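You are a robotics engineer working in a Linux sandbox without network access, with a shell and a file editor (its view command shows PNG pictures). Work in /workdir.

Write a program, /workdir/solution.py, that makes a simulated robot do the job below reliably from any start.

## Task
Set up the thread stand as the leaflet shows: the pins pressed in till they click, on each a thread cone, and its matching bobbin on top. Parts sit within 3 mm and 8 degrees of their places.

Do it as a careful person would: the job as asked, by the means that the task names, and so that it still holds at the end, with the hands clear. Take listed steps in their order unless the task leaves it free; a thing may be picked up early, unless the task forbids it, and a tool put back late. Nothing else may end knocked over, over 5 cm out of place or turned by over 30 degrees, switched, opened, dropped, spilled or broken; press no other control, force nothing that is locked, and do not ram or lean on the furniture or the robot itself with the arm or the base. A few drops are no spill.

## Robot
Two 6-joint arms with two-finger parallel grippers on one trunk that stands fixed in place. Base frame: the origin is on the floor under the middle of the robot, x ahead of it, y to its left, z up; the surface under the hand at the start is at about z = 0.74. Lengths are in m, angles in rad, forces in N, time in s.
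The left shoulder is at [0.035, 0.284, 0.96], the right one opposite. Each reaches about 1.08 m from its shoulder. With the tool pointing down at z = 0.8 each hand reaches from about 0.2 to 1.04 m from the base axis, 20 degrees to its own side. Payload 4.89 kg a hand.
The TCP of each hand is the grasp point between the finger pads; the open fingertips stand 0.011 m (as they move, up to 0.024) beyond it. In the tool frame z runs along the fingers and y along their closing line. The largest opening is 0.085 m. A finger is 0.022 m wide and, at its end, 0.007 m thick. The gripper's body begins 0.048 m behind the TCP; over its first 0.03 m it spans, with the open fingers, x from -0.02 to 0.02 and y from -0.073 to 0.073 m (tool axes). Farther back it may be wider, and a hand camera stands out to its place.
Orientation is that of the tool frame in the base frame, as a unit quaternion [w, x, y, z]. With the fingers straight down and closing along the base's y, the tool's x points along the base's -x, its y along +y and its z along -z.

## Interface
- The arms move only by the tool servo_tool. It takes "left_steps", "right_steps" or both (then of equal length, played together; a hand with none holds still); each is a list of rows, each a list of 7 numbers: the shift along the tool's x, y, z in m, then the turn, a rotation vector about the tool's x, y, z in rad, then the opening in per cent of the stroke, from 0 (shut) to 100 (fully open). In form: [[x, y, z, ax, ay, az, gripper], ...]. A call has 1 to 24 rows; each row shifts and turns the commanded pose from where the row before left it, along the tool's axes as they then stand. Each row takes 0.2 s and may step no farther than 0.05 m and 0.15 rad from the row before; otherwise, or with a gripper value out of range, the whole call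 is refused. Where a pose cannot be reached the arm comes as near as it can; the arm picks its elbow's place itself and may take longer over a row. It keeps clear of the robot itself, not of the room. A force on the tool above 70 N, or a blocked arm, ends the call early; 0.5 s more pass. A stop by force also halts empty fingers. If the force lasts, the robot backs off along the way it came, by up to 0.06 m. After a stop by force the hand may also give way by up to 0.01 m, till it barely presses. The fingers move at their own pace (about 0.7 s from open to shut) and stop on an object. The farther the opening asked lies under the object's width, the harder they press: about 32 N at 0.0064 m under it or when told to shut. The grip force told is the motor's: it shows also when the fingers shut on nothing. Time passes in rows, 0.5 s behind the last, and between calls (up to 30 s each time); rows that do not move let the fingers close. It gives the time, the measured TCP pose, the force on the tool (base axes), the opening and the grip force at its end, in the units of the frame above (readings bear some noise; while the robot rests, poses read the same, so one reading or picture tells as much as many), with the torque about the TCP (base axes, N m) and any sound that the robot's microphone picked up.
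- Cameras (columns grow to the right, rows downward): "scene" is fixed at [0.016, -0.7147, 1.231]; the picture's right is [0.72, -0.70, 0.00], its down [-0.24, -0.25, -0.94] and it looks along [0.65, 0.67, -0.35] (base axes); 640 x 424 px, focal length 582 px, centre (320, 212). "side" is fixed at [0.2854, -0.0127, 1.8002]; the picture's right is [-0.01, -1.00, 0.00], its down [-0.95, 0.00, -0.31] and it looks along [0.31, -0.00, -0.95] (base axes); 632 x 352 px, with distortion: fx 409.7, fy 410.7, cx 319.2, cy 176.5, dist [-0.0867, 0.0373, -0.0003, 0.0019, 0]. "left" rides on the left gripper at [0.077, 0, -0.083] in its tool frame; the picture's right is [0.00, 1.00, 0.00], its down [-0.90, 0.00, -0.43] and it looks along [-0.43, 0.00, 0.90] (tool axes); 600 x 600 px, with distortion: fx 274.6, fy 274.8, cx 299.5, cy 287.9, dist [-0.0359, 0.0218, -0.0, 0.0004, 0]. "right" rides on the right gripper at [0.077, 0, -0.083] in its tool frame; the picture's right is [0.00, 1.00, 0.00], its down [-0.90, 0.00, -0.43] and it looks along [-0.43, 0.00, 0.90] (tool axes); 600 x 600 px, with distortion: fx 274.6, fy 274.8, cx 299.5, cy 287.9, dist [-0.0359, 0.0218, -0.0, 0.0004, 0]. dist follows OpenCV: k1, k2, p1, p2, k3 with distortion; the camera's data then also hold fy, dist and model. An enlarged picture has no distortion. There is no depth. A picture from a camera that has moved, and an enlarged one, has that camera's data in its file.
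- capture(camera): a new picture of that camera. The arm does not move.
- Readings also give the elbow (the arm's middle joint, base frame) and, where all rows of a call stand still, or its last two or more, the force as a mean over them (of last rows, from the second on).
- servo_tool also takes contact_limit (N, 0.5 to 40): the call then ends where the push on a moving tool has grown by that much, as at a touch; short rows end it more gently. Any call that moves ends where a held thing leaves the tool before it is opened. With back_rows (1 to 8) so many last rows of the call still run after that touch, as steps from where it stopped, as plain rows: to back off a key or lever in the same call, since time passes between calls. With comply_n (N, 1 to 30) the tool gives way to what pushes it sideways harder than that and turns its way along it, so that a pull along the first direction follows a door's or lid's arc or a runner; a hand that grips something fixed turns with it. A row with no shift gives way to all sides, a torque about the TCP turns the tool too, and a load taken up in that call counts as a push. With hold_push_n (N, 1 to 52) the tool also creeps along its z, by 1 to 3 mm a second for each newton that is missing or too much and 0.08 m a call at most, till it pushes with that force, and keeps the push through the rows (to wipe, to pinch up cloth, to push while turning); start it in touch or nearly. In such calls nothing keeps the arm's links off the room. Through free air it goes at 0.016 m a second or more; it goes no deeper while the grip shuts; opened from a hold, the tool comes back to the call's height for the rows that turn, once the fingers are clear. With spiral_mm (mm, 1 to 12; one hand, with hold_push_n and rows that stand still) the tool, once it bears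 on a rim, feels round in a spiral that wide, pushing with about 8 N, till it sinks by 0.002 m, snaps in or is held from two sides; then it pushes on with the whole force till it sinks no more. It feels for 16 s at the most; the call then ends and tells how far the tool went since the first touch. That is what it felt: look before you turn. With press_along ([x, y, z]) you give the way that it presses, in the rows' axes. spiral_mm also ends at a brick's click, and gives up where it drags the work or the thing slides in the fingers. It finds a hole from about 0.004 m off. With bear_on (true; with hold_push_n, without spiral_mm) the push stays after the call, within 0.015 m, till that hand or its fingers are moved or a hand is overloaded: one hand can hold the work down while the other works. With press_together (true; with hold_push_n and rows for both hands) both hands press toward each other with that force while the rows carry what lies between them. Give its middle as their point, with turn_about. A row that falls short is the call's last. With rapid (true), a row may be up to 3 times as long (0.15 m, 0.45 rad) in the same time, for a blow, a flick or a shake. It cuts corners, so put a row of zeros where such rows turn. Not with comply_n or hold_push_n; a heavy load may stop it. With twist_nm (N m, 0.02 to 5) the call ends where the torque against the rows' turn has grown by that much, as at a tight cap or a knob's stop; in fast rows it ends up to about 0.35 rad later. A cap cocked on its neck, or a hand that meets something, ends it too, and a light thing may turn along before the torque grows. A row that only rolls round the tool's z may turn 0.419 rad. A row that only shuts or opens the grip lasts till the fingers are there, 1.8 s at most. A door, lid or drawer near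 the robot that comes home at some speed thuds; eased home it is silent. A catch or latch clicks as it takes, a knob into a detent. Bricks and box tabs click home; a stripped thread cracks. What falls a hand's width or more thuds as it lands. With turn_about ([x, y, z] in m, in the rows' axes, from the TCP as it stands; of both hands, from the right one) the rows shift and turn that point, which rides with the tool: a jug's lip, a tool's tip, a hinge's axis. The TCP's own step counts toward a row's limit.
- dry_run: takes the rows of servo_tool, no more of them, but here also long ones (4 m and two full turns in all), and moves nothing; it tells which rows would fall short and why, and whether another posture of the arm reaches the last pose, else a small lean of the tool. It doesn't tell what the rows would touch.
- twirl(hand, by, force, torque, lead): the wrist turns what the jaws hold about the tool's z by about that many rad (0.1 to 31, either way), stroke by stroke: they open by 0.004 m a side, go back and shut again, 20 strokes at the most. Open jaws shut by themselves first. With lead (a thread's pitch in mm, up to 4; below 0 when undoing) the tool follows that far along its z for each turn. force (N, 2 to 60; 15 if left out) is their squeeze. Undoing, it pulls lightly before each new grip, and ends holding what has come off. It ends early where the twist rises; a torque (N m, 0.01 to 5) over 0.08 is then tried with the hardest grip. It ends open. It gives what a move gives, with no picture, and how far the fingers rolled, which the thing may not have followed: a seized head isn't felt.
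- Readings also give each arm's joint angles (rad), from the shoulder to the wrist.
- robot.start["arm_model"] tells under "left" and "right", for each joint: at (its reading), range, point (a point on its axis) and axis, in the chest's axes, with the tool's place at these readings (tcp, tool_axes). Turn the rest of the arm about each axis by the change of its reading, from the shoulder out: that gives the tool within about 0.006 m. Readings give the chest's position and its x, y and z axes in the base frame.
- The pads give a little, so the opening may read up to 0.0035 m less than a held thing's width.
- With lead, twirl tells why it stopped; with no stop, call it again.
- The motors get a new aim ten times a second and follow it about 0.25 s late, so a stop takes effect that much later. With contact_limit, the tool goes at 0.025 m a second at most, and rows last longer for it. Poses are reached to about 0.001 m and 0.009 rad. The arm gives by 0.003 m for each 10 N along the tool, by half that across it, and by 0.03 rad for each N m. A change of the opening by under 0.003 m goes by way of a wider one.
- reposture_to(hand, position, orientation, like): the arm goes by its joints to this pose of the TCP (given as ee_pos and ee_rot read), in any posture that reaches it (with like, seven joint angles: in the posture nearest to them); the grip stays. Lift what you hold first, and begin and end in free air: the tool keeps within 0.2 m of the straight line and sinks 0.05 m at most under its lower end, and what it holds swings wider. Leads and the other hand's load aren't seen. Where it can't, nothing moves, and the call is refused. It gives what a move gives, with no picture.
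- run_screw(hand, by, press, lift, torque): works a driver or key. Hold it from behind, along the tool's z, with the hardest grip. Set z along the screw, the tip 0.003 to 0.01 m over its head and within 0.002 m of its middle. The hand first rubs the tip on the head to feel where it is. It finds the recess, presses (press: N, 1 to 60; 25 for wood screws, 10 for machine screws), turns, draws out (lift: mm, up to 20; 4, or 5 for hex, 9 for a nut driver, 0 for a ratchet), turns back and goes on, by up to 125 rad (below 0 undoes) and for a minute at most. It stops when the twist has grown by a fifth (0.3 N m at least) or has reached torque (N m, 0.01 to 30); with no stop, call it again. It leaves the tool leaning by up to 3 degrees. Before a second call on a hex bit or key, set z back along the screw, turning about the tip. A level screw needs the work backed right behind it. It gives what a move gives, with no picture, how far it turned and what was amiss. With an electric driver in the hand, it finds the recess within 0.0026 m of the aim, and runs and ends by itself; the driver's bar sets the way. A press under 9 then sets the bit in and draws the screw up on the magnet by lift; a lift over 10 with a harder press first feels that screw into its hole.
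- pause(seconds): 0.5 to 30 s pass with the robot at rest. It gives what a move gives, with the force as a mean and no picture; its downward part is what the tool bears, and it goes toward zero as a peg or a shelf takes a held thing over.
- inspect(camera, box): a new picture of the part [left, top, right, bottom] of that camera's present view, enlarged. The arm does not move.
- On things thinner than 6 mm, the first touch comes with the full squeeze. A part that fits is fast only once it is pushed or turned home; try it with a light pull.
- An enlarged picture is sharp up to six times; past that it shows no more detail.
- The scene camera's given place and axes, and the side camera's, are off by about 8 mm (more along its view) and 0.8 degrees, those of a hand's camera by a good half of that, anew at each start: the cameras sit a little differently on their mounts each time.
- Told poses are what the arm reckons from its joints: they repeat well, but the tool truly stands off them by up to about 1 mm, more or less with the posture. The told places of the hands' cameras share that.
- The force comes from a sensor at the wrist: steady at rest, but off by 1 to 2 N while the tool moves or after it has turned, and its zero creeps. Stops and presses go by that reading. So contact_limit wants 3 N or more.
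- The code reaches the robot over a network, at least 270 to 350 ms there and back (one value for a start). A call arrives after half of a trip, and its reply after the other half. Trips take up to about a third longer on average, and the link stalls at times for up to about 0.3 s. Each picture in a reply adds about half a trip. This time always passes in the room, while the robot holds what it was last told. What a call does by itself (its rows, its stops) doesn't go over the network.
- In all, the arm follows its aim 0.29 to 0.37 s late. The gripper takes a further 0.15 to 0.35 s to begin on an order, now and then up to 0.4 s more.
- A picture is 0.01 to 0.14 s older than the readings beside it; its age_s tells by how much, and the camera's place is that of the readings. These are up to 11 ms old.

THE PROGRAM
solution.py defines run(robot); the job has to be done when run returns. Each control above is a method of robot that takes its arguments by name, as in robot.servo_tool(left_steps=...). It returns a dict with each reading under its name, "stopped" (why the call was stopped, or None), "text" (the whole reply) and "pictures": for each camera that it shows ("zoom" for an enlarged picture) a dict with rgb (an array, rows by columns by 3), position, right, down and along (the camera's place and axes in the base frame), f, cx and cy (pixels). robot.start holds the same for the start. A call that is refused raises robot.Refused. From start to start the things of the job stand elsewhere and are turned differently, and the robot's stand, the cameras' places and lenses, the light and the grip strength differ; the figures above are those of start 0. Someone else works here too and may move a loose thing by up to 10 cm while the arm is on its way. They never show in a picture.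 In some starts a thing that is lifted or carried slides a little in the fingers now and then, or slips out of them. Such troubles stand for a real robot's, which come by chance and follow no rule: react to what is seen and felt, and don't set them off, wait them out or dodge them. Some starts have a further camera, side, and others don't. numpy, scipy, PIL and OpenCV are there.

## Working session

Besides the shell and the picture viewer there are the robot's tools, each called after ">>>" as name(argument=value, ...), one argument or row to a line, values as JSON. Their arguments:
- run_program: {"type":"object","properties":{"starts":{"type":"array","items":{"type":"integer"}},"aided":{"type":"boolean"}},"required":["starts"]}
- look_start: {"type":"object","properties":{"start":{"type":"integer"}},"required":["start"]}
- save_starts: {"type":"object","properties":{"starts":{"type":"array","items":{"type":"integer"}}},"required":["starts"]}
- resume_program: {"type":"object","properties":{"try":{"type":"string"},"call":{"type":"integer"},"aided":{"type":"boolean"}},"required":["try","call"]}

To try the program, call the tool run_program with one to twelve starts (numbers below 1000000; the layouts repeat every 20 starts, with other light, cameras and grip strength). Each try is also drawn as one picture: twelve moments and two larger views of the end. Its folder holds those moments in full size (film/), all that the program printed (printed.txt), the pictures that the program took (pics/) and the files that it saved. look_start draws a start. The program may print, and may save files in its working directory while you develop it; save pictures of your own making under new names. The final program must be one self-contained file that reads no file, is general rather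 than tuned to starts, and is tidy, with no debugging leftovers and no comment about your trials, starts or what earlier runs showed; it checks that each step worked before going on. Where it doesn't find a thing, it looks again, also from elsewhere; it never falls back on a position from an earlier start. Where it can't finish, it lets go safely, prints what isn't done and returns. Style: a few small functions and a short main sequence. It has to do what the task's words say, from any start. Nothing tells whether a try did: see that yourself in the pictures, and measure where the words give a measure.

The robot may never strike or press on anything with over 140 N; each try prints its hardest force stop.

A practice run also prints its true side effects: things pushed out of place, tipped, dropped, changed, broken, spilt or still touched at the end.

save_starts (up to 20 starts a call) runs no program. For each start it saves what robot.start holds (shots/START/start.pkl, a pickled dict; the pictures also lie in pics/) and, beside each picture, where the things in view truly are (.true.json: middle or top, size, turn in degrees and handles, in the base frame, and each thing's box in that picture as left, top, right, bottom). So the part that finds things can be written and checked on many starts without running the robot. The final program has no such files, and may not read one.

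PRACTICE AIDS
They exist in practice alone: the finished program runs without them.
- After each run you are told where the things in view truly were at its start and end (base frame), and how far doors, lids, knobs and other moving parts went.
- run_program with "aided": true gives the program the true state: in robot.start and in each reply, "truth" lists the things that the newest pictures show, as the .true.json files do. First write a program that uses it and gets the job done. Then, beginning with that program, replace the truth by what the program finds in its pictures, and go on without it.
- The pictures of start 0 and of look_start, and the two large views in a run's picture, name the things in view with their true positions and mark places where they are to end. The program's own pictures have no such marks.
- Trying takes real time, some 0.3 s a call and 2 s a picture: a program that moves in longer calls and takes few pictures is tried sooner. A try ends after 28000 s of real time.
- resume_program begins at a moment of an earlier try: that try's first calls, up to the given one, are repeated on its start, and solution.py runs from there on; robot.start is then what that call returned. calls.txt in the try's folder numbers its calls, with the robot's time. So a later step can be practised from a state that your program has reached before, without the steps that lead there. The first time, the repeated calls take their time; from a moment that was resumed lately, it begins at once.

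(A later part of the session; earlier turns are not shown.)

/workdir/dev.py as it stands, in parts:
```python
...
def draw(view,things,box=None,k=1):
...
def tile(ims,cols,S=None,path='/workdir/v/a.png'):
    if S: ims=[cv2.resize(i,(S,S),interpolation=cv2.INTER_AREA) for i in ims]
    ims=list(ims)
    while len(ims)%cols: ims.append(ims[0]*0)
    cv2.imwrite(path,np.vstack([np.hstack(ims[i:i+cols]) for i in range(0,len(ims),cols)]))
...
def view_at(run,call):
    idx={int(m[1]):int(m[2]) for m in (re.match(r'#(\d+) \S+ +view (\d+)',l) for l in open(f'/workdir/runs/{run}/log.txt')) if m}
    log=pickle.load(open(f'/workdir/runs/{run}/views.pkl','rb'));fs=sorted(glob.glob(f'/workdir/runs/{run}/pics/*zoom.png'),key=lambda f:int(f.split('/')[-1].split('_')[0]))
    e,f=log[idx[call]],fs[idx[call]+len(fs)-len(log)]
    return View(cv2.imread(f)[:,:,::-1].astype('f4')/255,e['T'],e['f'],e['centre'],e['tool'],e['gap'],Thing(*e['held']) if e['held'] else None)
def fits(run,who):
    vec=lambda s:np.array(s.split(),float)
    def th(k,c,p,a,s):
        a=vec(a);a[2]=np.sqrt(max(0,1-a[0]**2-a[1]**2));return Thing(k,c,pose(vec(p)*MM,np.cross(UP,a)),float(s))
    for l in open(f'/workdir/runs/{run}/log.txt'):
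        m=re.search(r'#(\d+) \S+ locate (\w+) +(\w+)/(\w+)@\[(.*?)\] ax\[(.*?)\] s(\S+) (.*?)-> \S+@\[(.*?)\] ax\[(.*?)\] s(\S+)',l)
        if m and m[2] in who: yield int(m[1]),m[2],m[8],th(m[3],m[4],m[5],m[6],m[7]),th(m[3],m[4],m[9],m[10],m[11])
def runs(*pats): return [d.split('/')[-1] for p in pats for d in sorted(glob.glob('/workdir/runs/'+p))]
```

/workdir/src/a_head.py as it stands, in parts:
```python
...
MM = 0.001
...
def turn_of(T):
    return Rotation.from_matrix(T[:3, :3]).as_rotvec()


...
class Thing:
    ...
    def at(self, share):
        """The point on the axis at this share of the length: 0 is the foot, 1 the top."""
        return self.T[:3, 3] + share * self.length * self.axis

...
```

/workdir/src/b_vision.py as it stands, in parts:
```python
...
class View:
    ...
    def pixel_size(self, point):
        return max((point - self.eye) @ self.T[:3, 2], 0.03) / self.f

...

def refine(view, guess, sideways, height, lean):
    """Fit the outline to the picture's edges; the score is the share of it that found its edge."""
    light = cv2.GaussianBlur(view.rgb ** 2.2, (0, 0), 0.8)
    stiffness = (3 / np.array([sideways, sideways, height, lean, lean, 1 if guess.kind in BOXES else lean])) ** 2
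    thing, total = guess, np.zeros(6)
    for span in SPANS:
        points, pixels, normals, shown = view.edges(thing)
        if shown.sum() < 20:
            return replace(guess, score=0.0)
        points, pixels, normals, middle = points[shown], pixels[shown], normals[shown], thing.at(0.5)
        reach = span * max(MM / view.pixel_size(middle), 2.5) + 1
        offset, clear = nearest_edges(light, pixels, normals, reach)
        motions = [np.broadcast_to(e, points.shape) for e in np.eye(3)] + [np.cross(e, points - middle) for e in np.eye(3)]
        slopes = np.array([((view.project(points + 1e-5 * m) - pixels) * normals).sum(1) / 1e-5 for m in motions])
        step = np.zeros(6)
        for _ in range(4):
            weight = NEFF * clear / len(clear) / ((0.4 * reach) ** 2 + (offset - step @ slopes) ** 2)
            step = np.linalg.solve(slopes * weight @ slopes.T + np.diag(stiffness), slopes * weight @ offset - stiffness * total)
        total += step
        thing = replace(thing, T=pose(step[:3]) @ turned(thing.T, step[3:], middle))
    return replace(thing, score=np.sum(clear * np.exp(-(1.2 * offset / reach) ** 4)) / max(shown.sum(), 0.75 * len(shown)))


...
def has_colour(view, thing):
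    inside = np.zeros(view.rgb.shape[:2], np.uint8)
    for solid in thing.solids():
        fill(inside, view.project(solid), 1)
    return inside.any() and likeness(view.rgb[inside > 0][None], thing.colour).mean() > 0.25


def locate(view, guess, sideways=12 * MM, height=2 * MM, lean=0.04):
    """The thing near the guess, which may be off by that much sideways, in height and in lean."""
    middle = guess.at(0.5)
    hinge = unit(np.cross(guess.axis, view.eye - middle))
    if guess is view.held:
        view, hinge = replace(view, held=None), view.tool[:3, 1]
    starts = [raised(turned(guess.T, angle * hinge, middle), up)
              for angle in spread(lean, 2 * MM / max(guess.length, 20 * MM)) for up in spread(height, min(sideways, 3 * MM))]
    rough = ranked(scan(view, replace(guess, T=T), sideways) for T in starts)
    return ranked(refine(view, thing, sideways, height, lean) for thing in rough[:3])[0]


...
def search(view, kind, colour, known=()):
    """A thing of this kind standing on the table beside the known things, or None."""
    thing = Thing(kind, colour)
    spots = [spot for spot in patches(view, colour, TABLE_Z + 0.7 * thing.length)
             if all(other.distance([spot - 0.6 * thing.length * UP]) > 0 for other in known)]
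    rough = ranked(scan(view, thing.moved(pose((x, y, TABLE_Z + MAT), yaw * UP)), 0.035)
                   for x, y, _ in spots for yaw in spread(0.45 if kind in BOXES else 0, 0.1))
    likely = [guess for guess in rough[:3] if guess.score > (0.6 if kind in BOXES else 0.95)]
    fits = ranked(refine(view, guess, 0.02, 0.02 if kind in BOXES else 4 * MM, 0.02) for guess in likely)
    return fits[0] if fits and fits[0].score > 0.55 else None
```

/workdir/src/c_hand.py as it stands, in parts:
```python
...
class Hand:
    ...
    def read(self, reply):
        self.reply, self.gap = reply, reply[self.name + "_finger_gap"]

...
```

```bash
cd /workdir && cat src/c_hand.py src/d_bench.py src/e_task.py
```

```text
# ---------------------------------------------------------------- the arms

OPEN = 0.085
TOUCH = 4
CAMERA = pose((0.077, 0, -0.083), (0, -np.arcsin(0.43), 0)) @ pose(turn=np.pi / 2 * UP)


class Hand:
    """One arm: the pose it was last sent to, what it holds, and its camera."""

    def __init__(self, robot, name):
        self.robot, self.name, self.side = robot, name, 1 if name == "left" else -1
        self.base = np.add(robot.start["chest position"], robot.start["arm_model"][name]["point"][0])
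        self.lens = robot.start["pictures"][name]
        self.mount_error, self.height_error, self.reading_error = np.eye(4), 0.0, np.zeros(3)
        self.other, self.load, self.parked = None, None, False
        self.read(robot.start)
        self.T, self.opening = self.measured(), min(self.gap, OPEN)

    def read(self, reply):
        self.reply, self.gap = reply, reply[self.name + "_finger_gap"]

    def measured(self):
        turn = Rotation.from_quat(np.roll(self.reply[self.name + "_ee_rot"], -1)).as_rotvec()
        return pose(self.reply[self.name + "_ee_pos"] - self.reading_error, turn)

    @property
    def held(self):
        return self.load.moved(self.T) if self.load else None

    def wrist(self, T):
        """For a tool pose: the arm's heading, the wrist's three joints, and whether the arm gets there."""
        last = apply(T, (0, 0, -0.242))
        x, y, _ = last - self.base
        heading = np.arctan2(y, x) + self.side * np.arcsin(0.134 / max(np.hypot(x, y), 0.134))
        across = np.array([-np.sin(heading), np.cos(heading), 0])
        link = np.cross(T[:3, 2], across)
        middle = last - 0.1 * unit(link)
        first = middle + 0.134 * self.side * across
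        reached = 0.25 < norm(first - self.base) < 0.805 and norm(link) > 0.45 and unit(link) @ T[:3, 0] < 0.985
        return heading, np.array([first, middle, last]), reached

    def reaches(self, T):
        return self.wrist(T)[2]

    def coordinates(self, T):
        """Position, yaw, pitch and roll, the yaw counted the way that the wrist can turn."""
        yaw, pitch, roll = Rotation.from_matrix(T[:3, :3] * (-1, 1, -1)).as_euler("ZYX")
        heading = self.wrist(T)[0]
        return np.r_[T[:3, 3], heading + (yaw - heading + np.pi) % (2 * np.pi) - np.pi, pitch, -roll]

    def path(self, start, goal):
        a, b = self.coordinates(start), self.coordinates(goal)
        count = 1 + int(max(norm((b - a)[:3]) / 0.04, norm((b - a)[3:]) / 0.11))
        return [tool_pose(c[:3], *c[3:]) for c in np.linspace(a, b, count + 1)[1:]]

    def move(self, *goals, opening=None, **options):
        """Go through the poses in straight lines; False if something stopped the arm."""
        self.opening = self.opening if opening is None else opening
        poses = [self.T]
        for goal in goals:
            poses += self.path(poses[-1], goal)
        steps = [inv(a) @ b for a, b in zip(poses, poses[1:])]
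        rows = [np.r_[step[:3, 3], turn_of(step), min(100, 100 * self.opening / OPEN)].tolist() for step in steps]
        for i in range(0, len(rows), 24):
            self.read(self.robot.servo_tool(**{self.name + "_steps": rows[i:i + 24]}, **options))
            if self.reply["stopped"] or "hold_push_n" in options:
                self.T = self.measured()
                return False
        self.T = poses[-1]
        return True

    def set_jaws(self, opening):
        self.move(self.T, opening=opening)

    def aloft(self, T, load):
        """The pose raised till the gripper and the load pass over everything on the table."""
        points = np.vstack([corners(box) for box in gripper_boxes(0)] + (load.solids() if load else []))
        return raised(T, max(0, TRAVEL_Z - apply(T, points)[:, 2].min()))

    def travel(self, goal, opening=None):
        """Go up, across and down to the goal, with the other arm out of the way."""
        self.other.park()
        self.parked = False
        up, over = self.aloft(self.T, self.load), self.aloft(goal, self.load)
        return self.move(up, up, over, over, goal, goal, opening=opening)

    def park(self):
        if not self.parked:
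            up = self.aloft(self.T, self.load)
            self.parked = self.move(up, up, tool_pose((0.42, 0.52 * self.side, TABLE_Z + 0.3)))

    def look(self, points, margin=15 * MM):
        """An enlarged picture around the points."""
        whole = View(None, self.T @ CAMERA @ self.mount_error, self.lens["f"],
                     np.array([self.lens["cx"], self.lens["cy"]]), self.T, self.gap)
        size = min(self.lens["rgb"].shape[:2])
        pixels = np.clip(whole.project(points), 0, size)
        half = np.clip(np.ptp(pixels, axis=0).max() / 2 + margin / whole.pixel_size(np.mean(points, 0)), size / 12, size / 2)
        middle = np.clip((pixels.min(0) + pixels.max(0)) / 2, half, size - half)
        box = np.r_[middle - half, middle + half].astype(int).tolist()
        picture = self.robot.inspect(camera=self.name, box=box)["pictures"]["zoom"]
        axes = np.transpose([picture[key] for key in ("right", "down", "along")])
        camera = raised(pose(picture["position"], turn_of(axes)), -self.height_error)
        self.T = camera @ inv(CAMERA)
        self.reading_error += (self.measured() - self.T)[:3, 3] / 4
        return View(picture["rgb"].astype(np.float32) / 255, camera @ self.mount_error, picture["f"],
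                    np.array([picture["cx"], picture["cy"]]) - 0.5, self.T, self.gap, self.held)

    def look_over(self, target, distance=0.28, yaw=0.0, pitch=0.0):
        """Go to where the camera has a free sight of the target, and take a wide picture."""
        T = tool_pose(target, yaw, pitch) @ pose((-0.04, 0, -distance))
        inward = unit((self.base - target) * (1, 1, 0))
        self.travel(next(filter(self.reaches, (pose(d * inward) @ T for d in np.arange(0, 0.4, 0.01))), T))
        return self.look([target], distance + 0.01)


def calibrate(hand, stand):
    """Find how the camera really sits on the hand, from the stand's holes seen from all round."""
    sights = []
    for aside, yaw, pitch in ((0.11, 0, 0), (0, 1.5, 0.45), (0, 0.8, -0.4), (-0.08, 0, 0), (0, -0.8, -0.4), (0, -1.5, 0.45)):
        view = hand.look_over(stand.at(1) + (0, hand.side * aside, 0), 0.13, hand.side * yaw, pitch)
        for i, hole in enumerate(stand.holes()):
            seen = locate(view, hole, 0.025, 0.01 * MM, 1e-4)
            if seen.score > 0.7:
                sights.append((view, i, view.project(seen.at(0))))

    def misses(x):
        holes = apply(stand.T @ pose(x[6:9], x[9:]), HOLES["stand"])
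        error = pose(x[:3], x[3:6])
        angles = [(replace(view, T=view.T @ error).project(holes[i]) - pixel) / view.f for view, i, pixel in sights]
        return np.r_[np.ravel(angles) / 5e-4, x / 0.01]

    fit = least_squares(misses, np.zeros(12), loss="soft_l1", x_scale=MM)
    if len(sights) < 22 or np.percentile(abs(fit.fun), 85) > 6:
        return None
    T = stand.T @ pose(fit.x[6:9], fit.x[9:])
    hand.mount_error = hand.mount_error @ pose(fit.x[:3], fit.x[3:6])
    hand.height_error += T[2, 3] - TABLE_Z - MAT
    return on_mat(replace(stand, T=T))


def on_mat(board):
    return replace(board, T=pose((*board.at(0)[:2], TABLE_Z + MAT), turn_of(board.T) * UP))


def find_stand(hand):
    for x, y in ((0.66, 0), (0.62, -0.18), (0.62, 0.18), (0.45, 0)):
        stand = search(hand.look_over(np.array([x, y, TABLE_Z])), "stand", "wood")
        if stand:
            return on_mat(stand)
    raise Unfinished("the thread stand was not found")


def get_bearings(hands):
    """Find the stand and calibrate both cameras on it."""
    stand = None
    for hand in hands:
        for _ in range(3):
            stand = calibrate(hand, stand or find_stand(hand))
            if stand:
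                break
        else:
            raise Unfinished(f"the {hand.name} camera could not be calibrated")
    return stand


# ---------------------------------------------------------------- the table

class Bench:
    """What is known about the things on the table, and which parts are still to be mounted."""

    def __init__(self, stand, todo):
        self.stand, self.todo, self.loose = stand, todo, []
        self.leaflet = Thing("leaflet", "white", stand.T @ pose((0.185, 0, 0), (0, 0.45, 0)))

    def seat(self, kind, colour):
        """A part as it is to sit at the place of this colour."""
        hole = self.stand.holes()[COLOURS.index(colour)]
        return Thing(kind, {"hole": "dark", "pin": "white"}.get(kind, colour), raised(hole.T, SEAT[kind]))

    def things(self):
        return [self.stand, self.leaflet, *self.loose, *(self.seat(*step) for step in STEPS if step not in self.todo)]

    def like(self, thing):
        return [other for other in self.loose if (other.kind, other.colour) == (thing.kind, thing.colour)]

    def forget(self, thing):
        for other in self.like(thing):
            if thing.kind != "pin" or norm(other.at(0.5) - thing.at(0.5)) < 0.02:
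                self.loose.remove(other)

    def note(self, thing):
        self.forget(thing)
        self.loose.append(thing)

    def take_in(self, view):
        """Note where the picture shows the pins' block and the parts that are still needed."""
        for kind, colour in [("block", "wood")] + [step for step in self.todo if step[0] != "pin"]:
            thing = search(view, kind, colour, (self.stand, self.leaflet))
            if thing and self.stand.distance([thing.at(0)]) > 0:
                self.note(on_mat(thing) if kind == "block" else thing)
                if kind == "block" and self.todo[0][0] == "pin":
                    for hole in on_mat(thing).holes():
                        pin = locate(view, Thing("pin", "white", raised(hole.T, SEAT["pin"])), 5 * MM)
                        if pin.score > 0.7:
                            self.note(pin)


def survey(bench, hands, wanted):
    """Look over the table, then again from another side, till all wanted things are found."""
    spots = [bench.stand.at(0) + (x, y, 0) for y in (0.11, 0.33, -0.33, -0.11) for x in (-0.13, 0.08)]
    for yaw, spot in product((0, 1.5), spots):
        if all(map(bench.like, wanted)):
            return
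        hand = min(hands, key=lambda hand: norm(hand.base - spot))
        bench.take_in(hand.look_over(spot, yaw=-hand.side * yaw))


# ---------------------------------------------------------------- choosing a grip

WIDTH = {"pin": 6 * MM, "cone": 33 * MM, "bobbin": 25 * MM}
SLACK = 14 * MM
# The height on each part at which it is pinched, and how far the fingertips reach past that point.
PINCH = {"pin": (83 * MM, 16 * MM), "cone": (42 * MM, 11 * MM), "bobbin": (6.5 * MM, 4.5 * MM)}


def best_pose(bench, hand, part, load):
    """(Cost, tool pose) for the roomiest way to hold the part as `load` where it stands."""
    gripper = gripper_points(WIDTH[part.kind] + SLACK)
    others = [thing for thing in bench.things() if thing.kind in BOXES
              or 0.01 < norm((thing.at(0.5) - part.at(0.5))[:2]) < 0.18]
    options = [(np.inf, None)]
    for yaw in np.arange(24) * np.pi / 12:
        T = part.T @ pose(turn=yaw * UP) @ inv(load.T)
        T = raised(T, max(0, TABLE_Z + MAT + 3 * MM - apply(T, gripper)[:, 2].min()))
        if hand.reaches(T) and hand.reaches(raised(hand.aloft(T, load), 0.02)):
            room = min(min(thing.distance(apply(T, gripper)), thing.distance(hand.wrist(T)[1]) - 0.07) for thing in others)
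            twist = abs(hand.coordinates(T)[3] - np.array([hand.wrist(T)[0], hand.coordinates(hand.T)[3]])).sum()
            if room > MM:
                options.append((10 * MM / min(room, 15 * MM) + 0.1 * twist, T))
    return min(options, key=lambda option: option[0])


def best_grip(bench, hands, part, seat):
    """(Hand, tool pose) for a grip that suits both the part's place and its seat, or (None, None)."""
    height, depth = PINCH[part.kind]
    options = [(np.inf, None, None)]
    for pitch in (0, -0.25, 0.25, -0.5, 0.5):
        grip = tool_pose(height * UP, 0, pitch) @ pose((0, 0, depth - fingertip(WIDTH[part.kind])))
        load = replace(part, T=inv(grip))
        for hand in hands:
            cost, T = best_pose(bench, hand, part, load)
            options.append((cost + best_pose(bench, hand, seat, load)[0] + 4 * abs(pitch) + 0.2 * hand.parked, hand, T))
        if min(option[0] for option in options) < 3:
            break
    return min(options, key=lambda option: option[0])[1:]


# ---------------------------------------------------------------- picking and placing

def holds(hand):
    """Whether the fingers still have the part between them."""
    if hand.reply["stopped"]:
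        hand.set_jaws(0)
    if abs(hand.gap / WIDTH[hand.load.kind] - 1) > 0.6:
        hand.load = None
    return hand.load is not None


def pick(bench, hands, part, seat):
    """Take the part, looking at it from high up and from close by; gives the hand that has it."""
    hand, T = best_grip(bench, hands, part, seat)
    if not hand:
        return None
    hand.travel(hand.aloft(T, None), opening=WIDTH[part.kind] + SLACK)
    for margin in (0.08, 0.03):
        view = hand.look([part.at(0), part.at(1)], margin)
        bench.forget(part)
        if margin > 0.05:
            bench.take_in(view)
        part = locate(view, part, lean={"pin": 0.07, "cone": 0.15, "bobbin": 0.25}[part.kind])
        if part.score < 0.5:
            return None
        bench.note(part)
        T = best_grip(bench, [hand], part, seat)[1]
        if T is None:
            return None
        close = raised(T, part.length - PINCH[part.kind][0] + PINCH[part.kind][1] + 0.015)
        if not hand.move(raised(close, hand.T[2, 3] - close[2, 3]), close, close):
            return None
    if not hand.move(T, T, contact_limit=TOUCH):
        if hand.T[2, 3] - T[2, 3] > 3 * MM:
            return None
        hand.move(raised(hand.T, 2 * MM))
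    hand.set_jaws(0)
    hand.load = part.moved(inv(hand.T))
    bench.forget(part)
    return hand if holds(hand) else None


def aim(bench, hand, kind, colour):
    """From one picture of the held part and its support: the tool pose that seats the part, or None."""
    support = bench.seat(SUPPORT[kind], colour)
    view = hand.look(np.vstack(support.solids() + hand.held.solids()))
    held = locate(view, view.held, 6 * MM)
    if held.score < 0.65:
        held = ranked([held, locate(view, view.held, 12 * MM, 10 * MM, 0.3)])[0]
    seen = locate(view, support, 15 * MM, 0.1 * MM, 0.002)
    if held.score < 0.4 or seen.score < 0.4:
        return None
    hand.load = held.moved(inv(hand.T))
    bench.stand = bench.stand.moved(pose((seen.at(1) - support.at(1)) * (1, 1, 0)))
    upright = turned(hand.T, np.cross(held.axis, UP), held.at(0))
    return pose(bench.seat(kind, colour).at(0) - held.at(0)) @ upright


def press_home(hand, goal):
    """Push the held pin till it clicks."""
    for beyond in (7.5 * MM, 12 * MM):
        hand.move(raised(goal, -beyond), raised(goal, -beyond), contact_limit=30)
        clicked = "snap" in hand.reply["text"]
        hand.move(hand.measured())
        if clicked:
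            return True
    return False


def release(hand):
    hand.set_jaws(hand.gap + SLACK)
    hand.load = None
    up = hand.aloft(hand.T, None)
    hand.move(up, up)


def place(bench, hand, kind, colour):
    """Bring the held part to its seat and let go; True if it is known to sit there."""
    stroke = ENTRY[kind] - SEAT[kind]
    for _ in range(4):
        goal = best_pose(bench, hand, bench.seat(kind, colour), hand.load)[1]
        if goal is None:
            break
        hand.travel(raised(goal @ pose((0 if kind == "pin" else -0.015, 0, 0)), stroke + 0.025))
        if not holds(hand):
            return False
        goal = aim(bench, hand, kind, colour)
        if goal is None:
            bench.stand = find_stand(hand)
            continue
        entry = raised(goal, stroke + 5 * MM)
        if hand.move(entry, entry):
            hand.move(raised(goal, -4 * MM), contact_limit=TOUCH)
        if not holds(hand):
            return False
        if hand.T[2, 3] - goal[2, 3] < 9 * MM:
            clicked = kind == "pin" and press_home(hand, goal)
            release(hand)
            return clicked or sits(bench, hand, bench.seat(kind, colour))
    raise Unfinished(f"the {kind} for the {colour} place would not go on")


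def sits(bench, hand, seat):
    """Whether a picture shows a cone or bobbin on its seat; a part seen elsewhere is noted as loose."""
    part = locate(hand.look(np.vstack(seat.solids())), seat, height=4 * MM)
    if part.score > 0.4 and seat.kind != "pin" and norm(part.at(0) - seat.at(0)) < 4 * MM:
        return True
    if part.score > 0.4:
        bench.note(part)
    return False


# ---------------------------------------------------------------- the job


def mount(bench, hands, kind, colour):
    seat = bench.seat(kind, colour)
    for _ in range(6):
        survey(bench, hands, [seat])
        if not bench.like(seat):
            raise Unfinished(f"no {kind} was found for the {colour} place")
        part = min(bench.like(seat), key=lambda part: norm(part.at(0) - seat.at(0)))
        hand = pick(bench, hands, part, seat)
        if hand and place(bench, hand, kind, colour):
            return
    raise Unfinished(f"the {kind} for the {colour} place could not be mounted")


def run(robot):
    hands = right, left = Hand(robot, "right"), Hand(robot, "left")
    right.other, left.other = left, right
    todo = list(STEPS)
    try:
        bench = Bench(get_bearings(hands), todo)
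        survey(bench, hands, [bench.seat(*step) for step in STEPS])
        for step in STEPS:
            mount(bench, hands, *step)
            todo.remove(step)
        print("The thread stand is set up.")
    except (Unfinished, robot.Refused) as reason:
        print(f"Stopped: {reason}. Not done:", ", ".join(f"{colour} {kind}" for kind, colour in todo))
    for hand in hands:
        hand.park()
```

```bash
cd /workdir && cat src/z_log.py dev.py t18.py sh.sh; cat stats.py; ls runs; nproc
```

```text
import pickle as _pickle, time as _time, sys as _sys, traceback as _tb, re as _re
np.set_printoptions(precision=2, suppress=True, linewidth=220)
_LOG = []
_F = open('log.txt', 'w', buffering=1)
_N = [0, 0.0]
def _p(*a): print('#%d t=%.0f' % tuple(_N), *a, file=_F)
def _s(x):
    if isinstance(x, Thing): return '%s/%s@%s ax%s s%.2f' % (x.kind, x.colour, (x.at(0) * 1000).round(1), np.array2string(x.axis, precision=3), x.score)
    if isinstance(x, Hand): return x.name
    if isinstance(x, np.ndarray) and x.shape == (4, 4):
        return 'T%s%s' % ((x[:3, 3] * 1000).round(1), np.array2string(Rotation.from_matrix(x[:3, :3] * (-1, 1, -1)).as_euler("ZYX"), precision=3))
    if isinstance(x, (tuple, list)): return '(' + ' '.join(map(_s, x[:4])) + ')'
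    if isinstance(x, (View, Bench)): return ''
    if isinstance(x, float): return '%.4g' % x
    return str(x)
_look = Hand.look
def _logged_look(self, *a, **k):
    v = _look(self, *a, **k)
    by = _sys._getframe(1).f_code.co_name
    if by == 'look_over': by = _sys._getframe(2).f_code.co_name
    _LOG.append(dict(T=v.T, f=v.f, centre=v.centre, tool=v.tool, gap=v.gap, hand=self.name, by=by,
                     held=None if v.held is None else (v.held.kind, v.held.colour, v.held.T)))
    _pickle.dump(_LOG, open('views.pkl', 'wb'))
    _p('   view', len(_LOG) - 1, self.name, by, _s(v.tool))
    return v
Hand.look = _logged_look
def _wrap(name, only=None):
    f = globals()[name]
    def g(*a, **k):
        t = _time.process_time(); by = _sys._getframe(1).f_code.co_name
        r = f(*a, **k)
        if only is None or by in only: _p(name, by, *map(_s, a), '->', _s(r), '(%.1fs)' % (_time.process_time() - t))
        return r
    globals()[name] = g
for _n in 'calibrate find_stand best_grip pick aim press_home place sits survey hunt'.split():
    if _n in globals(): _wrap(_n)
_wrap('locate', ('pick', 'aim', 'sits', 'approach', 'feel_load'))
_wrap('best_pose', ('place',))
_note = Bench.note
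def _logged_note(self, t):
    if not any(norm(o.at(0.5) - t.at(0.5)) < 0.008 for o in self.like(t)) and _sys._getframe(2).f_code.co_name not in ('pick', 'g'): _p('  note', _s(t))
    _note(self, t)
Bench.note = _logged_note
class _Robot:
    def __init__(self, r): self._r = r
    def __getattr__(self, n):
        f = getattr(self._r, n)
        if n in ('start', 'Refused'): return f
        def g(**k):
            r = f(**k); _N[0] += 1
            if 'time_s' in r:
                _N[1] = r['time_s']; h = 'left' if 'left_steps' in k else 'right'
                extra = [l for l in r['text'].split('\n') if not _re.match(r'(time_s|left|right|chest)', l) and l.strip()]
                _p('     ', n[:5], h[0], len(k.get(h + '_steps', ())), {a: b for a, b in k.items() if 'steps' not in a} or '', (np.array(r[h + '_ee_pos']) * 1000).round(1),
                   'F', r[h + '_force'], 'gap %.1f' % (r[h + '_finger_gap'] * 1000), r[h + '_grip_force'], ' | '.join(extra).replace("the force on the tool changed by as much as was asked; the commanded pose now lies on the row's line, as far along as the tool got", 'TOUCH')[:400])
            for t in r.get('truth') or []:
                key = (t['name'], tuple(t['centre']), t.get('tilt'))
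                if key not in _SEEN:
                    if _N[0] > 60: _p('        TRUE', t['name'], t['centre'], 'tilt', t.get('tilt'), t.get('foot_top_z'))
                    _SEEN.add(key)
            return r
        return g
_SEEN = set()
_run = run
def run(robot):
    try: _run(_Robot(robot))
    except Exception: _p(_tb.format_exc()); print('CRASH', _tb.format_exc()[-300:])
    print('t', _N, 'cpu %.0f' % _time.process_time())
import pickle,glob,json,time,sys
for f in sorted(glob.glob('/workdir/src/[a-y]_*.py')): exec(compile(open(f).read(),f,'exec'))
np.set_printoptions(precision=2,suppress=True,linewidth=200)
def draw(view,things,box=None,k=1):
    im=(np.clip(view.rgb,0,1)[:,:,::-1]*255).astype('u1').copy();im=cv2.resize(im,None,fx=k,fy=k,interpolation=cv2.INTER_CUBIC)
    for t in things:
        P,px,n,s=view.edges(t)
        for p in px[s]:
            q=np.round((p+.5)*k-.5).astype(int);im[q[1],q[0]]=(0,255,0) if t.colour!='green' else (0,0,255)
            if k>1: im[q[1]+1,q[0]]=im[q[1],q[0]+1]=im[q[1],q[0]]
        if s.any(): cv2.putText(im,'%.2f'%t.score,tuple((px[s].max(0)*k).astype(int)),0,.4,(255,255,0))
    return im
def tile(ims,cols,S=None,path='/workdir/v/a.png'):
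    if S: ims=[cv2.resize(i,(S,S),interpolation=cv2.INTER_AREA) for i in ims]
    ims=list(ims)
    while len(ims)%cols: ims.append(ims[0]*0)
    cv2.imwrite(path,np.vstack([np.hstack(ims[i:i+cols]) for i in range(0,len(ims),cols)]))
def load(run):
    log=pickle.load(open(f'/workdir/runs/{run}/views.pkl','rb'));fs=sorted(glob.glob(f'/workdir/runs/{run}/pics/*zoom.png'),key=lambda f:int(f.split('/')[-1].split('_')[0]));out=[]
    for e,f in zip(log,fs):
        v=View(cv2.imread(f)[:,:,::-1].astype('f4')/255,e['T'],e['f'],e['centre'],e['tool'],e['gap'],Thing(*e['held']) if e['held'] else None)
        v.hand,v.by,v.file=e['hand'],e['by'],f;out.append(v)
    return out
def truth(n):
    out={}
    for f in glob.glob(f'/workdir/shots/{n%20}/pics/*.true.json'):
        d=json.load(open(f));d=d if isinstance(d,list) else d.get('things',d)
        for t in d:
            w=t['name'].split();kind=w[-1]
            if kind!='pin': out[kind,w[0] if kind=='cone' else w[1]]=t
    return out
def crop(view,things,r=None,S=200):
    c=np.round(view.project(things[0].at(.5))).astype(int);r=r or int((things[0].length*.4+.018)/view.pixel_size(things[0].at(.5)))
    big=cv2.copyMakeBorder(view.rgb,r,r,r,r,0);c=np.clip(c,0,599)
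    k=S/(2*r);sub=cv2.resize(big[c[1]:c[1]+2*r,c[0]:c[0]+2*r],(S,S),interpolation=cv2.INTER_CUBIC)
    return draw(replace(view,rgb=sub,f=view.f*k,centre=(view.centre-c+r+.5)*k-.5,held=None),things)
import re
def view_at(run,call):
    idx={int(m[1]):int(m[2]) for m in (re.match(r'#(\d+) \S+ +view (\d+)',l) for l in open(f'/workdir/runs/{run}/log.txt')) if m}
    log=pickle.load(open(f'/workdir/runs/{run}/views.pkl','rb'));fs=sorted(glob.glob(f'/workdir/runs/{run}/pics/*zoom.png'),key=lambda f:int(f.split('/')[-1].split('_')[0]))
    e,f=log[idx[call]],fs[idx[call]+len(fs)-len(log)]
    return View(cv2.imread(f)[:,:,::-1].astype('f4')/255,e['T'],e['f'],e['centre'],e['tool'],e['gap'],Thing(*e['held']) if e['held'] else None)
def fits(run,who):
    vec=lambda s:np.array(s.split(),float)
    def th(k,c,p,a,s):
        a=vec(a);a[2]=np.sqrt(max(0,1-a[0]**2-a[1]**2));return Thing(k,c,pose(vec(p)*MM,np.cross(UP,a)),float(s))
    for l in open(f'/workdir/runs/{run}/log.txt'):
        m=re.search(r'#(\d+) \S+ locate (\w+) +(\w+)/(\w+)@\[(.*?)\] ax\[(.*?)\] s(\S+) (.*?)-> \S+@\[(.*?)\] ax\[(.*?)\] s(\S+)',l)
        if m and m[2] in who: yield int(m[1]),m[2],m[8],th(m[3],m[4],m[5],m[6],m[7]),th(m[3],m[4],m[9],m[10],m[11])
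def runs(*pats): return [d.split('/')[-1] for p in pats for d in sorted(glob.glob('/workdir/runs/'+p))]
exec(open('dev.py').read())
import collections
kind=sys.argv[1];P=eval(sys.argv[2]);rng=np.random.default_rng(0);rows=[];t0=time.time()
exec(sys.argv[3] if len(sys.argv)>3 else '')
for r in runs('009*','010*'):
    for n,who,arg,g,t in fits(r,('aim',)):
        if arg.strip()!='0.006' or t.kind!=kind or (r=='010_start10' and (n>277 or 60<n<75)) or (r=='010_start7' and n in (87,92)): continue
        v=view_at(r,n);g=v.held
        slid={('010_start7',82):-19.5,('010_start11',112):-6}.get((r,n))
        if not slid: v.held=replace(g,T=raised(g.T,rng.uniform(0,.8)*P[1]))
        else: g=replace(g,T=raised(g.T,slid*MM))
        f=locate(v,v.held,*P);e=(f.at(0)-g.at(0))@v.tool[:3,:3]*1000;a=np.degrees((f.axis-g.axis)@v.tool[:3,:3])
        rows.append([f.score,*e,*a[:2]])
        if norm(e)>1.5 or f.score<.7 or slid or norm(a)>1.5: print(r,n,np.array(rows[-1]))
print(kind,len(rows),round((time.time()-t0)/len(rows),2));print(np.percentile(rows,[0,5,50,95,100],axis=0))
#!/bin/bash
# usage: sh.sh run from to
awk -v a=$2 -v b=$3 '{n=substr($1,2)+0} n>=a && n<=b' runs/$1/log.txt | grep -v "survey\|best_pose\|best_grip\|aim place" | sed -E 's/ +/ /g; s/\([0-9.]+s\)//; s/ ax\[0\. 0\. 1\.\] s0.00//g; s/locate (\w+) .*->/\1 ->/; s/(pick|place) mount .*->/\1 ->/; s/\{.contact_limit.: ([0-9]+)\}/cl\1/; s/servo //; s/ t=[0-9]+//' | cut -c1-${4:-200}
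import re,sys,glob,numpy as np,collections
np.set_printoptions(precision=2,suppress=True,linewidth=200)
D=collections.defaultdict(list)
vec=lambda s:np.array(s.replace(',',' ').split(),float)
for d in sys.argv[1:]:
    for l in open(d+'/log.txt'):
        m=re.search(r'locate (\w+) +(\w+)/\w+@\[(.*?)\] ax\[(.*?)\] s(\S+) (.*?)-> \S+@\[(.*?)\] ax\[(.*?)\] s(\S+)',l)
        if m:
            who=m[1]+('-support' if '0.0001' in m[6] else '-wide' if '0.3' in m[6] else '')
            e=vec(m[7])-vec(m[3]);D[who,m[2]].append((float(m[9]),np.hypot(*e[:2]),e[2],np.linalg.norm(vec(m[8])-vec(m[4]))*57))
        m=re.search(r"contact_limit': (\d+).*F \[(.*?)\] gap (\S+) (\S+)(.*)",l)
        if m and float(m[4])>5: F=vec(m[2]);D['force'+m[1],'%02d'%round(float(m[3])/4)+('snap' if 'snap' in l else '')].append((float(m[4]),np.hypot(*F[:2]),F[2],0))
for k in sorted(D):
    a=np.array(D[k]);print(*k,len(a),'score',np.percentile(a[:,0],[0,5,50]),'xy',np.percentile(a[:,1],[50,95,100]),'z',np.percentile(a[:,2],[0,5,50,95,100]),'tilt',np.percentile(a[:,3],[50,95,100]))
002_start0
003_start0
004_start0
005_start0
006_start0
006_start20
007_start15
008_start10
008_start12
008_start18
008_start19
008_start2
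008_start3
008_start5
008_start7
009_start0
009_start4
010_start1
010_start10
010_start11
010_start12
010_start13
010_start2
010_start3
010_start5
010_start6
010_start7
010_start8
010_start9
2
```

```bash
cd /workdir && cat > t19.py <<'EOF'
exec(open('dev.py').read())
ims=[]
for r,k in (('010_start1',0),('010_start3',0),('010_start7',None),('010_start9',2)):
    L=[(n,g,t) for n,who,arg,g,t in fits(r,('aim',)) if arg.strip()=='0.006' and t.kind=='pin']
    n,g,t=L[k] if k is not None else [x for x in L if x[0]==82][0]
    v=view_at(r,n);print(r,n,v.f,v.rgb.shape,v.pixel_size(g.at(0))*1000)
    ims.append(draw(replace(v,held=None),[v.held]))
tile(ims,2)
EOF
python t19.py
```

```text
010_start1 48 885.8 (600, 600, 3) 0.21628409570837165
010_start3 48 916.4 (600, 600, 3) 0.21068788883181325
010_start7 82 911.8 (600, 600, 3) 0.20652182730722993
010_start9 80 831.4 (600, 600, 3) 0.21638671934531303
```

View /workdir/v/a.png

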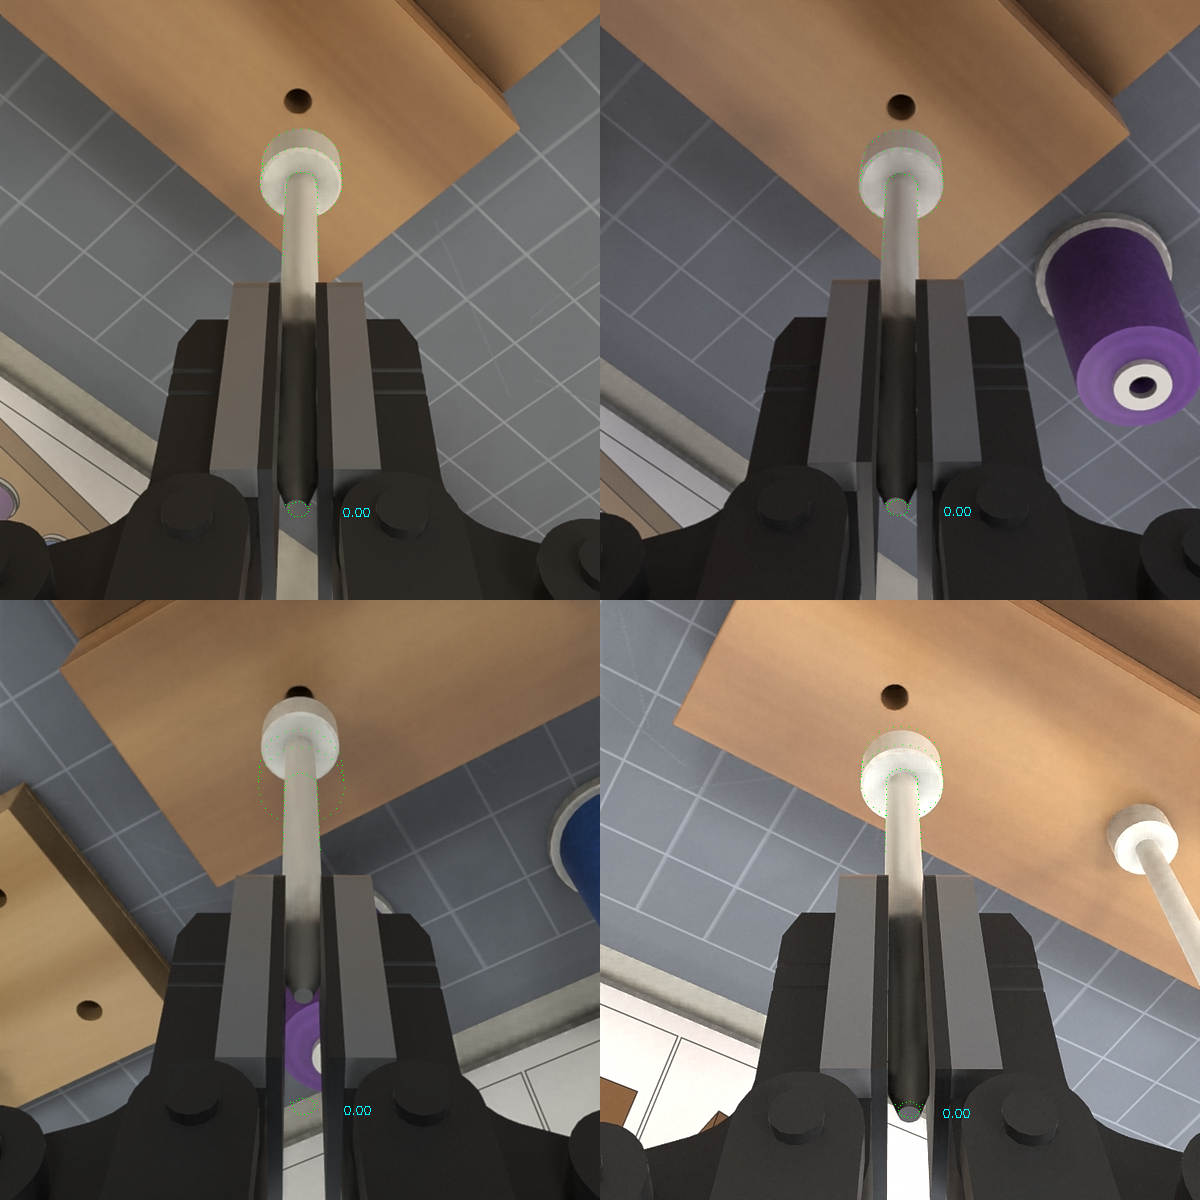

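```bash
cd /workdir && python - <<'EOF'
s=open('src/b_vision.py').read()
s=s.replace('''def refine(view, guess, sideways, height, lean):''','''def refine(view, thing, guess, sideways, height, lean):''')
s=s.replace('''    thing, total = guess, np.zeros(6)
''','''    total = np.r_[thing.at(0.5) - guess.at(0.5), turn_of(thing.T @ inv(guess.T))]
''')
s=s.replace("refine(view, thing, sideways, height, lean) for thing in rough[:3]","refine(view, thing, guess, sideways, height, lean) for thing in rough[:3]")
s=s.replace("refine(view, guess, 0.02, 0.02 if","refine(view, guess, guess, 0.02, 0.02 if")
open('src/b_vision.py','w').write(s)
EOF
(python t18.py pin "(.002,.025,.019)" > o1 &  python t18.py cone "(.002,.012,.03)" > o2; wait); cat o1 o2
```

```text
010_start11 112 [ 0.91  0.31 -0.08 -1.23 -0.08  0.02]
010_start5 48 [ 0.84 -0.11  0.03  2.    0.11 -0.03]
010_start5 80 [ 0.82  0.18 -0.04  1.89  0.03  0.  ]
010_start6 64 [ 0.81 -0.05 -0.05  2.59  0.12 -0.1 ]
010_start7 82 [ 0.94 -0.21 -0.21 -1.13  0.12  0.13]
010_start8 112 [ 0.8  -0.13  0.15  1.98  0.13 -0.03]
pin 84 0.2
[[ 0.8  -0.76 -0.21 -1.23 -0.24 -0.1 ]
 [ 0.81 -0.56 -0.15 -0.84 -0.13 -0.06]
 [ 0.86  0.11 -0.02 -0.02  0.01  0.02]
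 [ 0.91  0.58  0.21  1.16  0.21  0.07]
 [ 0.98  0.74  0.26  2.59  0.29  0.13]]
cone 81 0.17
[[ 0.91 -0.64 -0.51 -0.78 -0.46 -0.55]
 [ 0.92 -0.47 -0.3  -0.32 -0.14 -0.32]
 [ 0.94 -0.08  0.02  0.04  0.05 -0.01]
 [ 0.96  0.48  0.28  0.56  0.26  0.31]
 [ 0.99  1.06  0.34  0.71  0.49  0.36]]
```

```bash
cd /workdir && (python t18.py bobbin "(.002,.008,.019)" > o1 &  sed 's/rng.uniform(0,.8)\*P\[1\]/rng.uniform(0,.006)/' t18.py > t18b.py; python t18b.py bobbin "(.002,.025,.03)" > o2; wait); cat o1 o2
```

```text
010_start2 335 [ 0.93  0.14  1.69 -0.08 -0.05  0.1 ]
bobbin 68 0.09
[[ 0.88 -0.49 -0.32 -0.91 -0.07 -0.04]
 [ 0.89 -0.35 -0.27 -0.74 -0.05 -0.03]
 [ 0.93  0.02  0.04 -0.1  -0.01  0.  ]
 [ 0.97  0.38  0.27  0.44  0.02  0.03]
 [ 0.97  0.67  1.69  0.95  0.04  0.1 ]]
010_start2 335 [ 0.93  0.1   1.68 -0.01 -0.11  0.24]
bobbin 68 0.15
[[ 0.88 -0.48 -0.32 -0.78 -0.13 -0.09]
 [ 0.89 -0.38 -0.26 -0.65 -0.1  -0.06]
 [ 0.93 -0.05  0.04  0.04 -0.02 -0.  ]
 [ 0.97  0.33  0.27  0.55  0.06  0.07]
 [ 0.97  0.58  1.68  1.02  0.1   0.24]]
```

```bash
cd /workdir && grep -n "left the tool" runs/0{09,10}*/log.txt | cut -c1-420; ls runs/010_start2; n=$(grep "left the tool" runs/010_start2/log.txt | head -1 | sed -E 's/#([0-9]+).*/\1/'); ./sh.sh 010_start2 $((n-3)) $((n+8)) 260; echo; ./sh.sh 010_start10 56 75 260
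```

```text
runs/010_start2/log.txt:473:#228 t=526       servo r 15  [647.7  85.1 942.8] F [0.5, 1.4, -0.5] gap 0.0 26.6 heard: thud | stopped in row 9 (right hand): the held thing left the tool; the commanded pose is now the measured one
calls.txt
film
film.png
log.txt
pics
printed.txt
solution.py
views.pkl
#225 r 3 [659.5 167.2 835.9] F [0.2, 0.9, 0.2] gap 47.3 0.0 
#226 r 3 cl4 [659.5 167.2 796.4] F [0.1, -0.2, -1.0] gap 47.3 0.1 
#227 r 1 [659.6 167.2 796.6] F [0.2, -0.6, -0.9] gap 32.5 33.0 
#227 TRUE purple thread cone [0.66, 0.168, 0.771] tilt 0 [0.743, 0.799]
#227 pick -> right 
#228 r 15 [647.7 85.1 942.8] F [0.5, 1.4, -0.5] gap 0.0 26.6 heard: thud | stopped in row 9 (right hand): the held thing left the tool; the commanded pose is now the measured one
#228 TRUE purple thread cone [0.661, 0.169, 0.771] tilt 0 [0.743, 0.799]
#229 r 1 [646.9 89.3 944. ] F [-0.2, 0.1, -0.6] gap 0.0 26.2 
#229 place -> False 
#230 r 19 [ 419.3 -517.4 1038.5] F [0.5, -0.2, -0.7] gap 0.0 26.0 
#231 l 17 [ 546.6 80.4 1025.8] F [1.0, -0.5, -0.3] gap 46.5 0.1 
#232 note block/wood@[ 713.2 -263.3 743. ] ax[ 0. -0. 1.] s0.71
#232 note cone/purple@[662.3 169.2 742.3] ax[-0. 0.004 1. ] s0.92
#233 l 10 [662. 169.4 914. ] F [1.3, -1.2, 0.6] gap 46.5 0.0 
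#234 view 63 left pick T[662.9 169.9 913.8][ 0.005 -0.001 -0.001]
#234 pick -> cone/purple@[662.1 169.2 742.8] ax[-0.001 -0. 1. ] s0.91 
#235 l 4 [661.1 168.1 836.8] F [0.9, -0.9, 0.4] gap 46.5 0.0 
#236 view 64 left pick T[661.9 168.5 836.4][-0.003 -0.001 -0. ]
#236 pick -> cone/purple@[662. 169.1 742.9] ax[-0.003 0. 1. ] s0.96 

#56 r 1 [769.4 93.7 863.7] F [-0.5, 0.6, 0.5] gap 20.0 0.0 
#57 r 3 [769.1 93.4 917.6] F [-0.5, 0.1, -0.8] gap 20.0 0.1 
#58 view 21 right sits T[770.4 93.4 919.1][ 0.262 -0.25 0.001]
#58 sits -> pin/white@[771.4 94. 775. ] ax[0.01 0.005 1. ] s0.95 
#58 sits place right pin/white@[771.3 94.2 775. ] -> False 
#58 place -> False 
#59 r 20 [ 420.1 -520.7 1038.6] F [0.6, 0.7, 0.3] gap 20.0 0.0 
#60 l 20 [771.9 93.8 914. ] F [0.0, 0.9, 0.0] gap 20.4 0.1 
#61 view 22 left pick T[772.4 93.4 914.2][-0. 0.005 0.002]
#61 pick -> pin/white@[771.6 93.2 773.9] ax[0.013 0.002 1. ] s0.96 
#62 l 3 [772.8 93.7 912. ] F [0.3, 0.4, -0.3] gap 20.4 0.0 
#63 view 23 left pick T[773.5 93.1 912.1][-0. 0.016 -0.004]
#63 pick -> pin/white@[771.6 92.9 774.3] ax[0.011 0.001 1. ] s0.93 
#64 l 3 [771.7 93.8 912.3] F [0.4, 0.3, -0.3] gap 20.4 0.0 
#65 l 3 cl4 [771.7 94.1 865.2] F [0.3, 0.4, 0.1] gap 20.4 0.1 
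#66 l 1 [771.7 94.1 865.3] F [-0.1, 0.4, 0.1] gap 6.0 25.3 
#66 pick -> left 
#67 l 9 [770.3 95.3 902.7] F [0.4, 0.9, -4.4] gap 6.0 24.8 
#68 view 24 left aim T[771.1 94.6 903.2][-0. 0.003 -0.005]
#68 aim -> pin/white@[773.7 95. 812.3] ax[-0.029 -0.008 1. ] s0.77 
#68 aim -> hole/dark@[779.4 99.7 787. ] ax[-0. 0. 1.] s0.06 
#69 l 10 [ 699.7 -0.9 1019.1] F [0.5, 0.2, 0.1] gap 6.0 25.1 heard: pop
#70 view 25 left find_stand T[ 700.4 -1.6 1019.5][0.001 0. 0.002]
#70 find_stand place left -> stand/wood@[750.4 52.5 743. ] ax[0. 0. 1.] s0.84 
#71 l 10 [769.7 132.1 902.8] F [0.2, 0.5, 0.0] gap 6.0 25.2 
#72 view 26 left aim T[770.3 131.7 903.3][-0.082 -0.008 0.005]
#72 aim -> pin/white@[774. 131.9 812.7] ax[-0.043 -0.002 0.999] s0.85 
#72 aim -> hole/dark@[771.1 131.2 787. ] ax[ 0. -0. 1.] s1.00 
#73 l 2 [771. 132.1 881.9] F [0.2, 0.7, -0.4] gap 6.0 25.0 
#74 l 1 cl4 [770.9 131.8 871.2] F [0.3, 0.1, -3.0] gap 6.0 24.8 stopped in row 1 (left hand): TOUCH
#75 l 1 [770.9 132. 872.8] F [0.3, 0.4, -2.5] gap 6.0 25.5 
```

```bash
cd /workdir && cat > t20.py <<'EOF'
exec(open('dev.py').read())
import collections
D=collections.defaultdict(list)
for r in runs(*sys.argv[2:]):
    for n,who,arg,g,t in fits(r,sys.argv[1].split(',')):
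        if who=='aim' and '0.0001' not in arg: continue
        v=view_at(r,n)
        if who=='pick': f=locate(v,g,lean={"pin": 0.07, "cone": 0.15, "bobbin": 0.25}[g.kind])
        elif who=='sits': f=locate(v,g,height=4*MM)
        else: f=locate(v,g,15*MM,.1*MM,.002)
        e=(f.at(.5)-t.at(.5))*1000;hc=bool(has_colour(v,f))
        if t.score<.5 or f.score<.6 or norm(e)>2.5 or (not hc and who=='pick'): print(r,n,who,g.kind,g.colour,'old %.2f new %.2f'%(t.score,f.score),e,hc)
        else: D[who,g.kind].append([f.score,np.hypot(*e[:2]),e[2],hc])
for k in sorted(D):
    a=np.array(D[k]);print(*k,len(a),np.percentile(a[:,0],[0,5,50]),np.percentile(a[:,1],[50,95,100]),np.percentile(a[:,2],[0,50,100]),a[:,3].mean())
EOF
(python t20.py pick '009*' '010*' > o1 & python t20.py aim,sits '009*' '010*' > o2; wait); cat o1 o2
```

```text
009_start0 310 pick bobbin purple old 0.00 new 0.27 [-0.94 -0.19  0.86] False
009_start4 227 pick cone purple old 0.00 new 0.22 [-0.05 -0.54  1.13] False
010_start1 215 pick cone purple old 0.00 new 0.18 [ -9.22 -19.12  -3.79] False
010_start12 198 pick cone blue old 0.91 new 0.91 [ 0.71 -0.28 -2.53] True
010_start12 231 pick bobbin red old 0.93 new 0.64 [-3.23  0.63  5.14] True
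010_start2 185 pick cone green old 0.00 new 0.27 [-1.97 -0.11  2.21] False
010_start2 327 pick bobbin purple old 0.64 new 0.61 [ 0.14  0.1  -3.8 ] True
010_start2 329 pick bobbin purple old 0.90 new 0.71 [0.34 2.99 3.83] True
010_start5 198 pick cone blue old 0.90 new 0.90 [-0.58 -0.63 -2.84] True
010_start5 217 pick cone purple old 0.00 new 0.26 [ 0.99 -0.68 -0.16] False
010_start7 213 pick cone blue old 0.00 new 0.17 [ 0.82 -0.87 -1.51] False
010_start8 231 pick bobbin red old 0.92 new 0.65 [-2.47  0.6   4.41] True
010_start9 139 pick cone red old 0.00 new 0.19 [ 1.23 -0.96  0.13] False
pick bobbin 133 [0.62 0.65 0.74] [0.1  0.35 0.61] [-2.26  0.04  1.97] 1.0
pick cone 162 [0.87 0.9  0.94] [0.07 0.36 0.61] [-1.36 -0.07  2.24] 1.0
pick pin 170 [0.84 0.88 0.92] [0.25 0.65 1.01] [-1.97 -0.47  2.31] 1.0
010_start10 68 aim hole dark old 0.06 new 0.37 [-0.04 -0.07  0.  ] False
010_start13 205 aim pin white old 0.69 new 0.59 [-0.32 -0.46  0.  ] True
010_start3 74 sits pin white old 0.06 new 0.23 [ 2.02  0.59 -4.24] False
010_start3 93 sits pin white old 0.00 new 0.16 [  2.54   2.13 -11.33] False
010_start3 112 sits pin white old 0.00 new 0.17 [ 1.58  1.01 -7.76] False
010_start3 131 sits pin white old 0.00 new 0.27 [  3.9    0.87 -12.86] False
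010_start3 150 sits pin white old 0.00 new 0.21 [ 1.35  0.49 -2.48] False
010_start7 82 aim hole dark old 0.43 new 0.70 [ 0.04  0.03 -0.  ] True
aim cone 71 [0.72 0.85 0.91] [0.04 0.08 0.29] [-0.2 -0.   0.1] 1.0
aim hole 86 [0.98 0.99 0.99] [0.04 0.06 0.07] [-0. -0. -0.] 1.0
aim pin 80 [0.66 0.76 0.88] [0.05 0.21 0.33] [-0.  0.  0.] 1.0
sits bobbin 67 [0.68 0.72 0.8 ] [0.04 0.1  0.13] [-0.12  0.03  0.19] 1.0
sits cone 77 [0.92 0.93 0.94] [0.05 0.08 0.11] [-0.19  0.07  0.2 ] 1.0
sits pin 1 [0.95 0.95 0.95] [0.26 0.26 0.26] [0.41 0.41 0.41] 1.0
```

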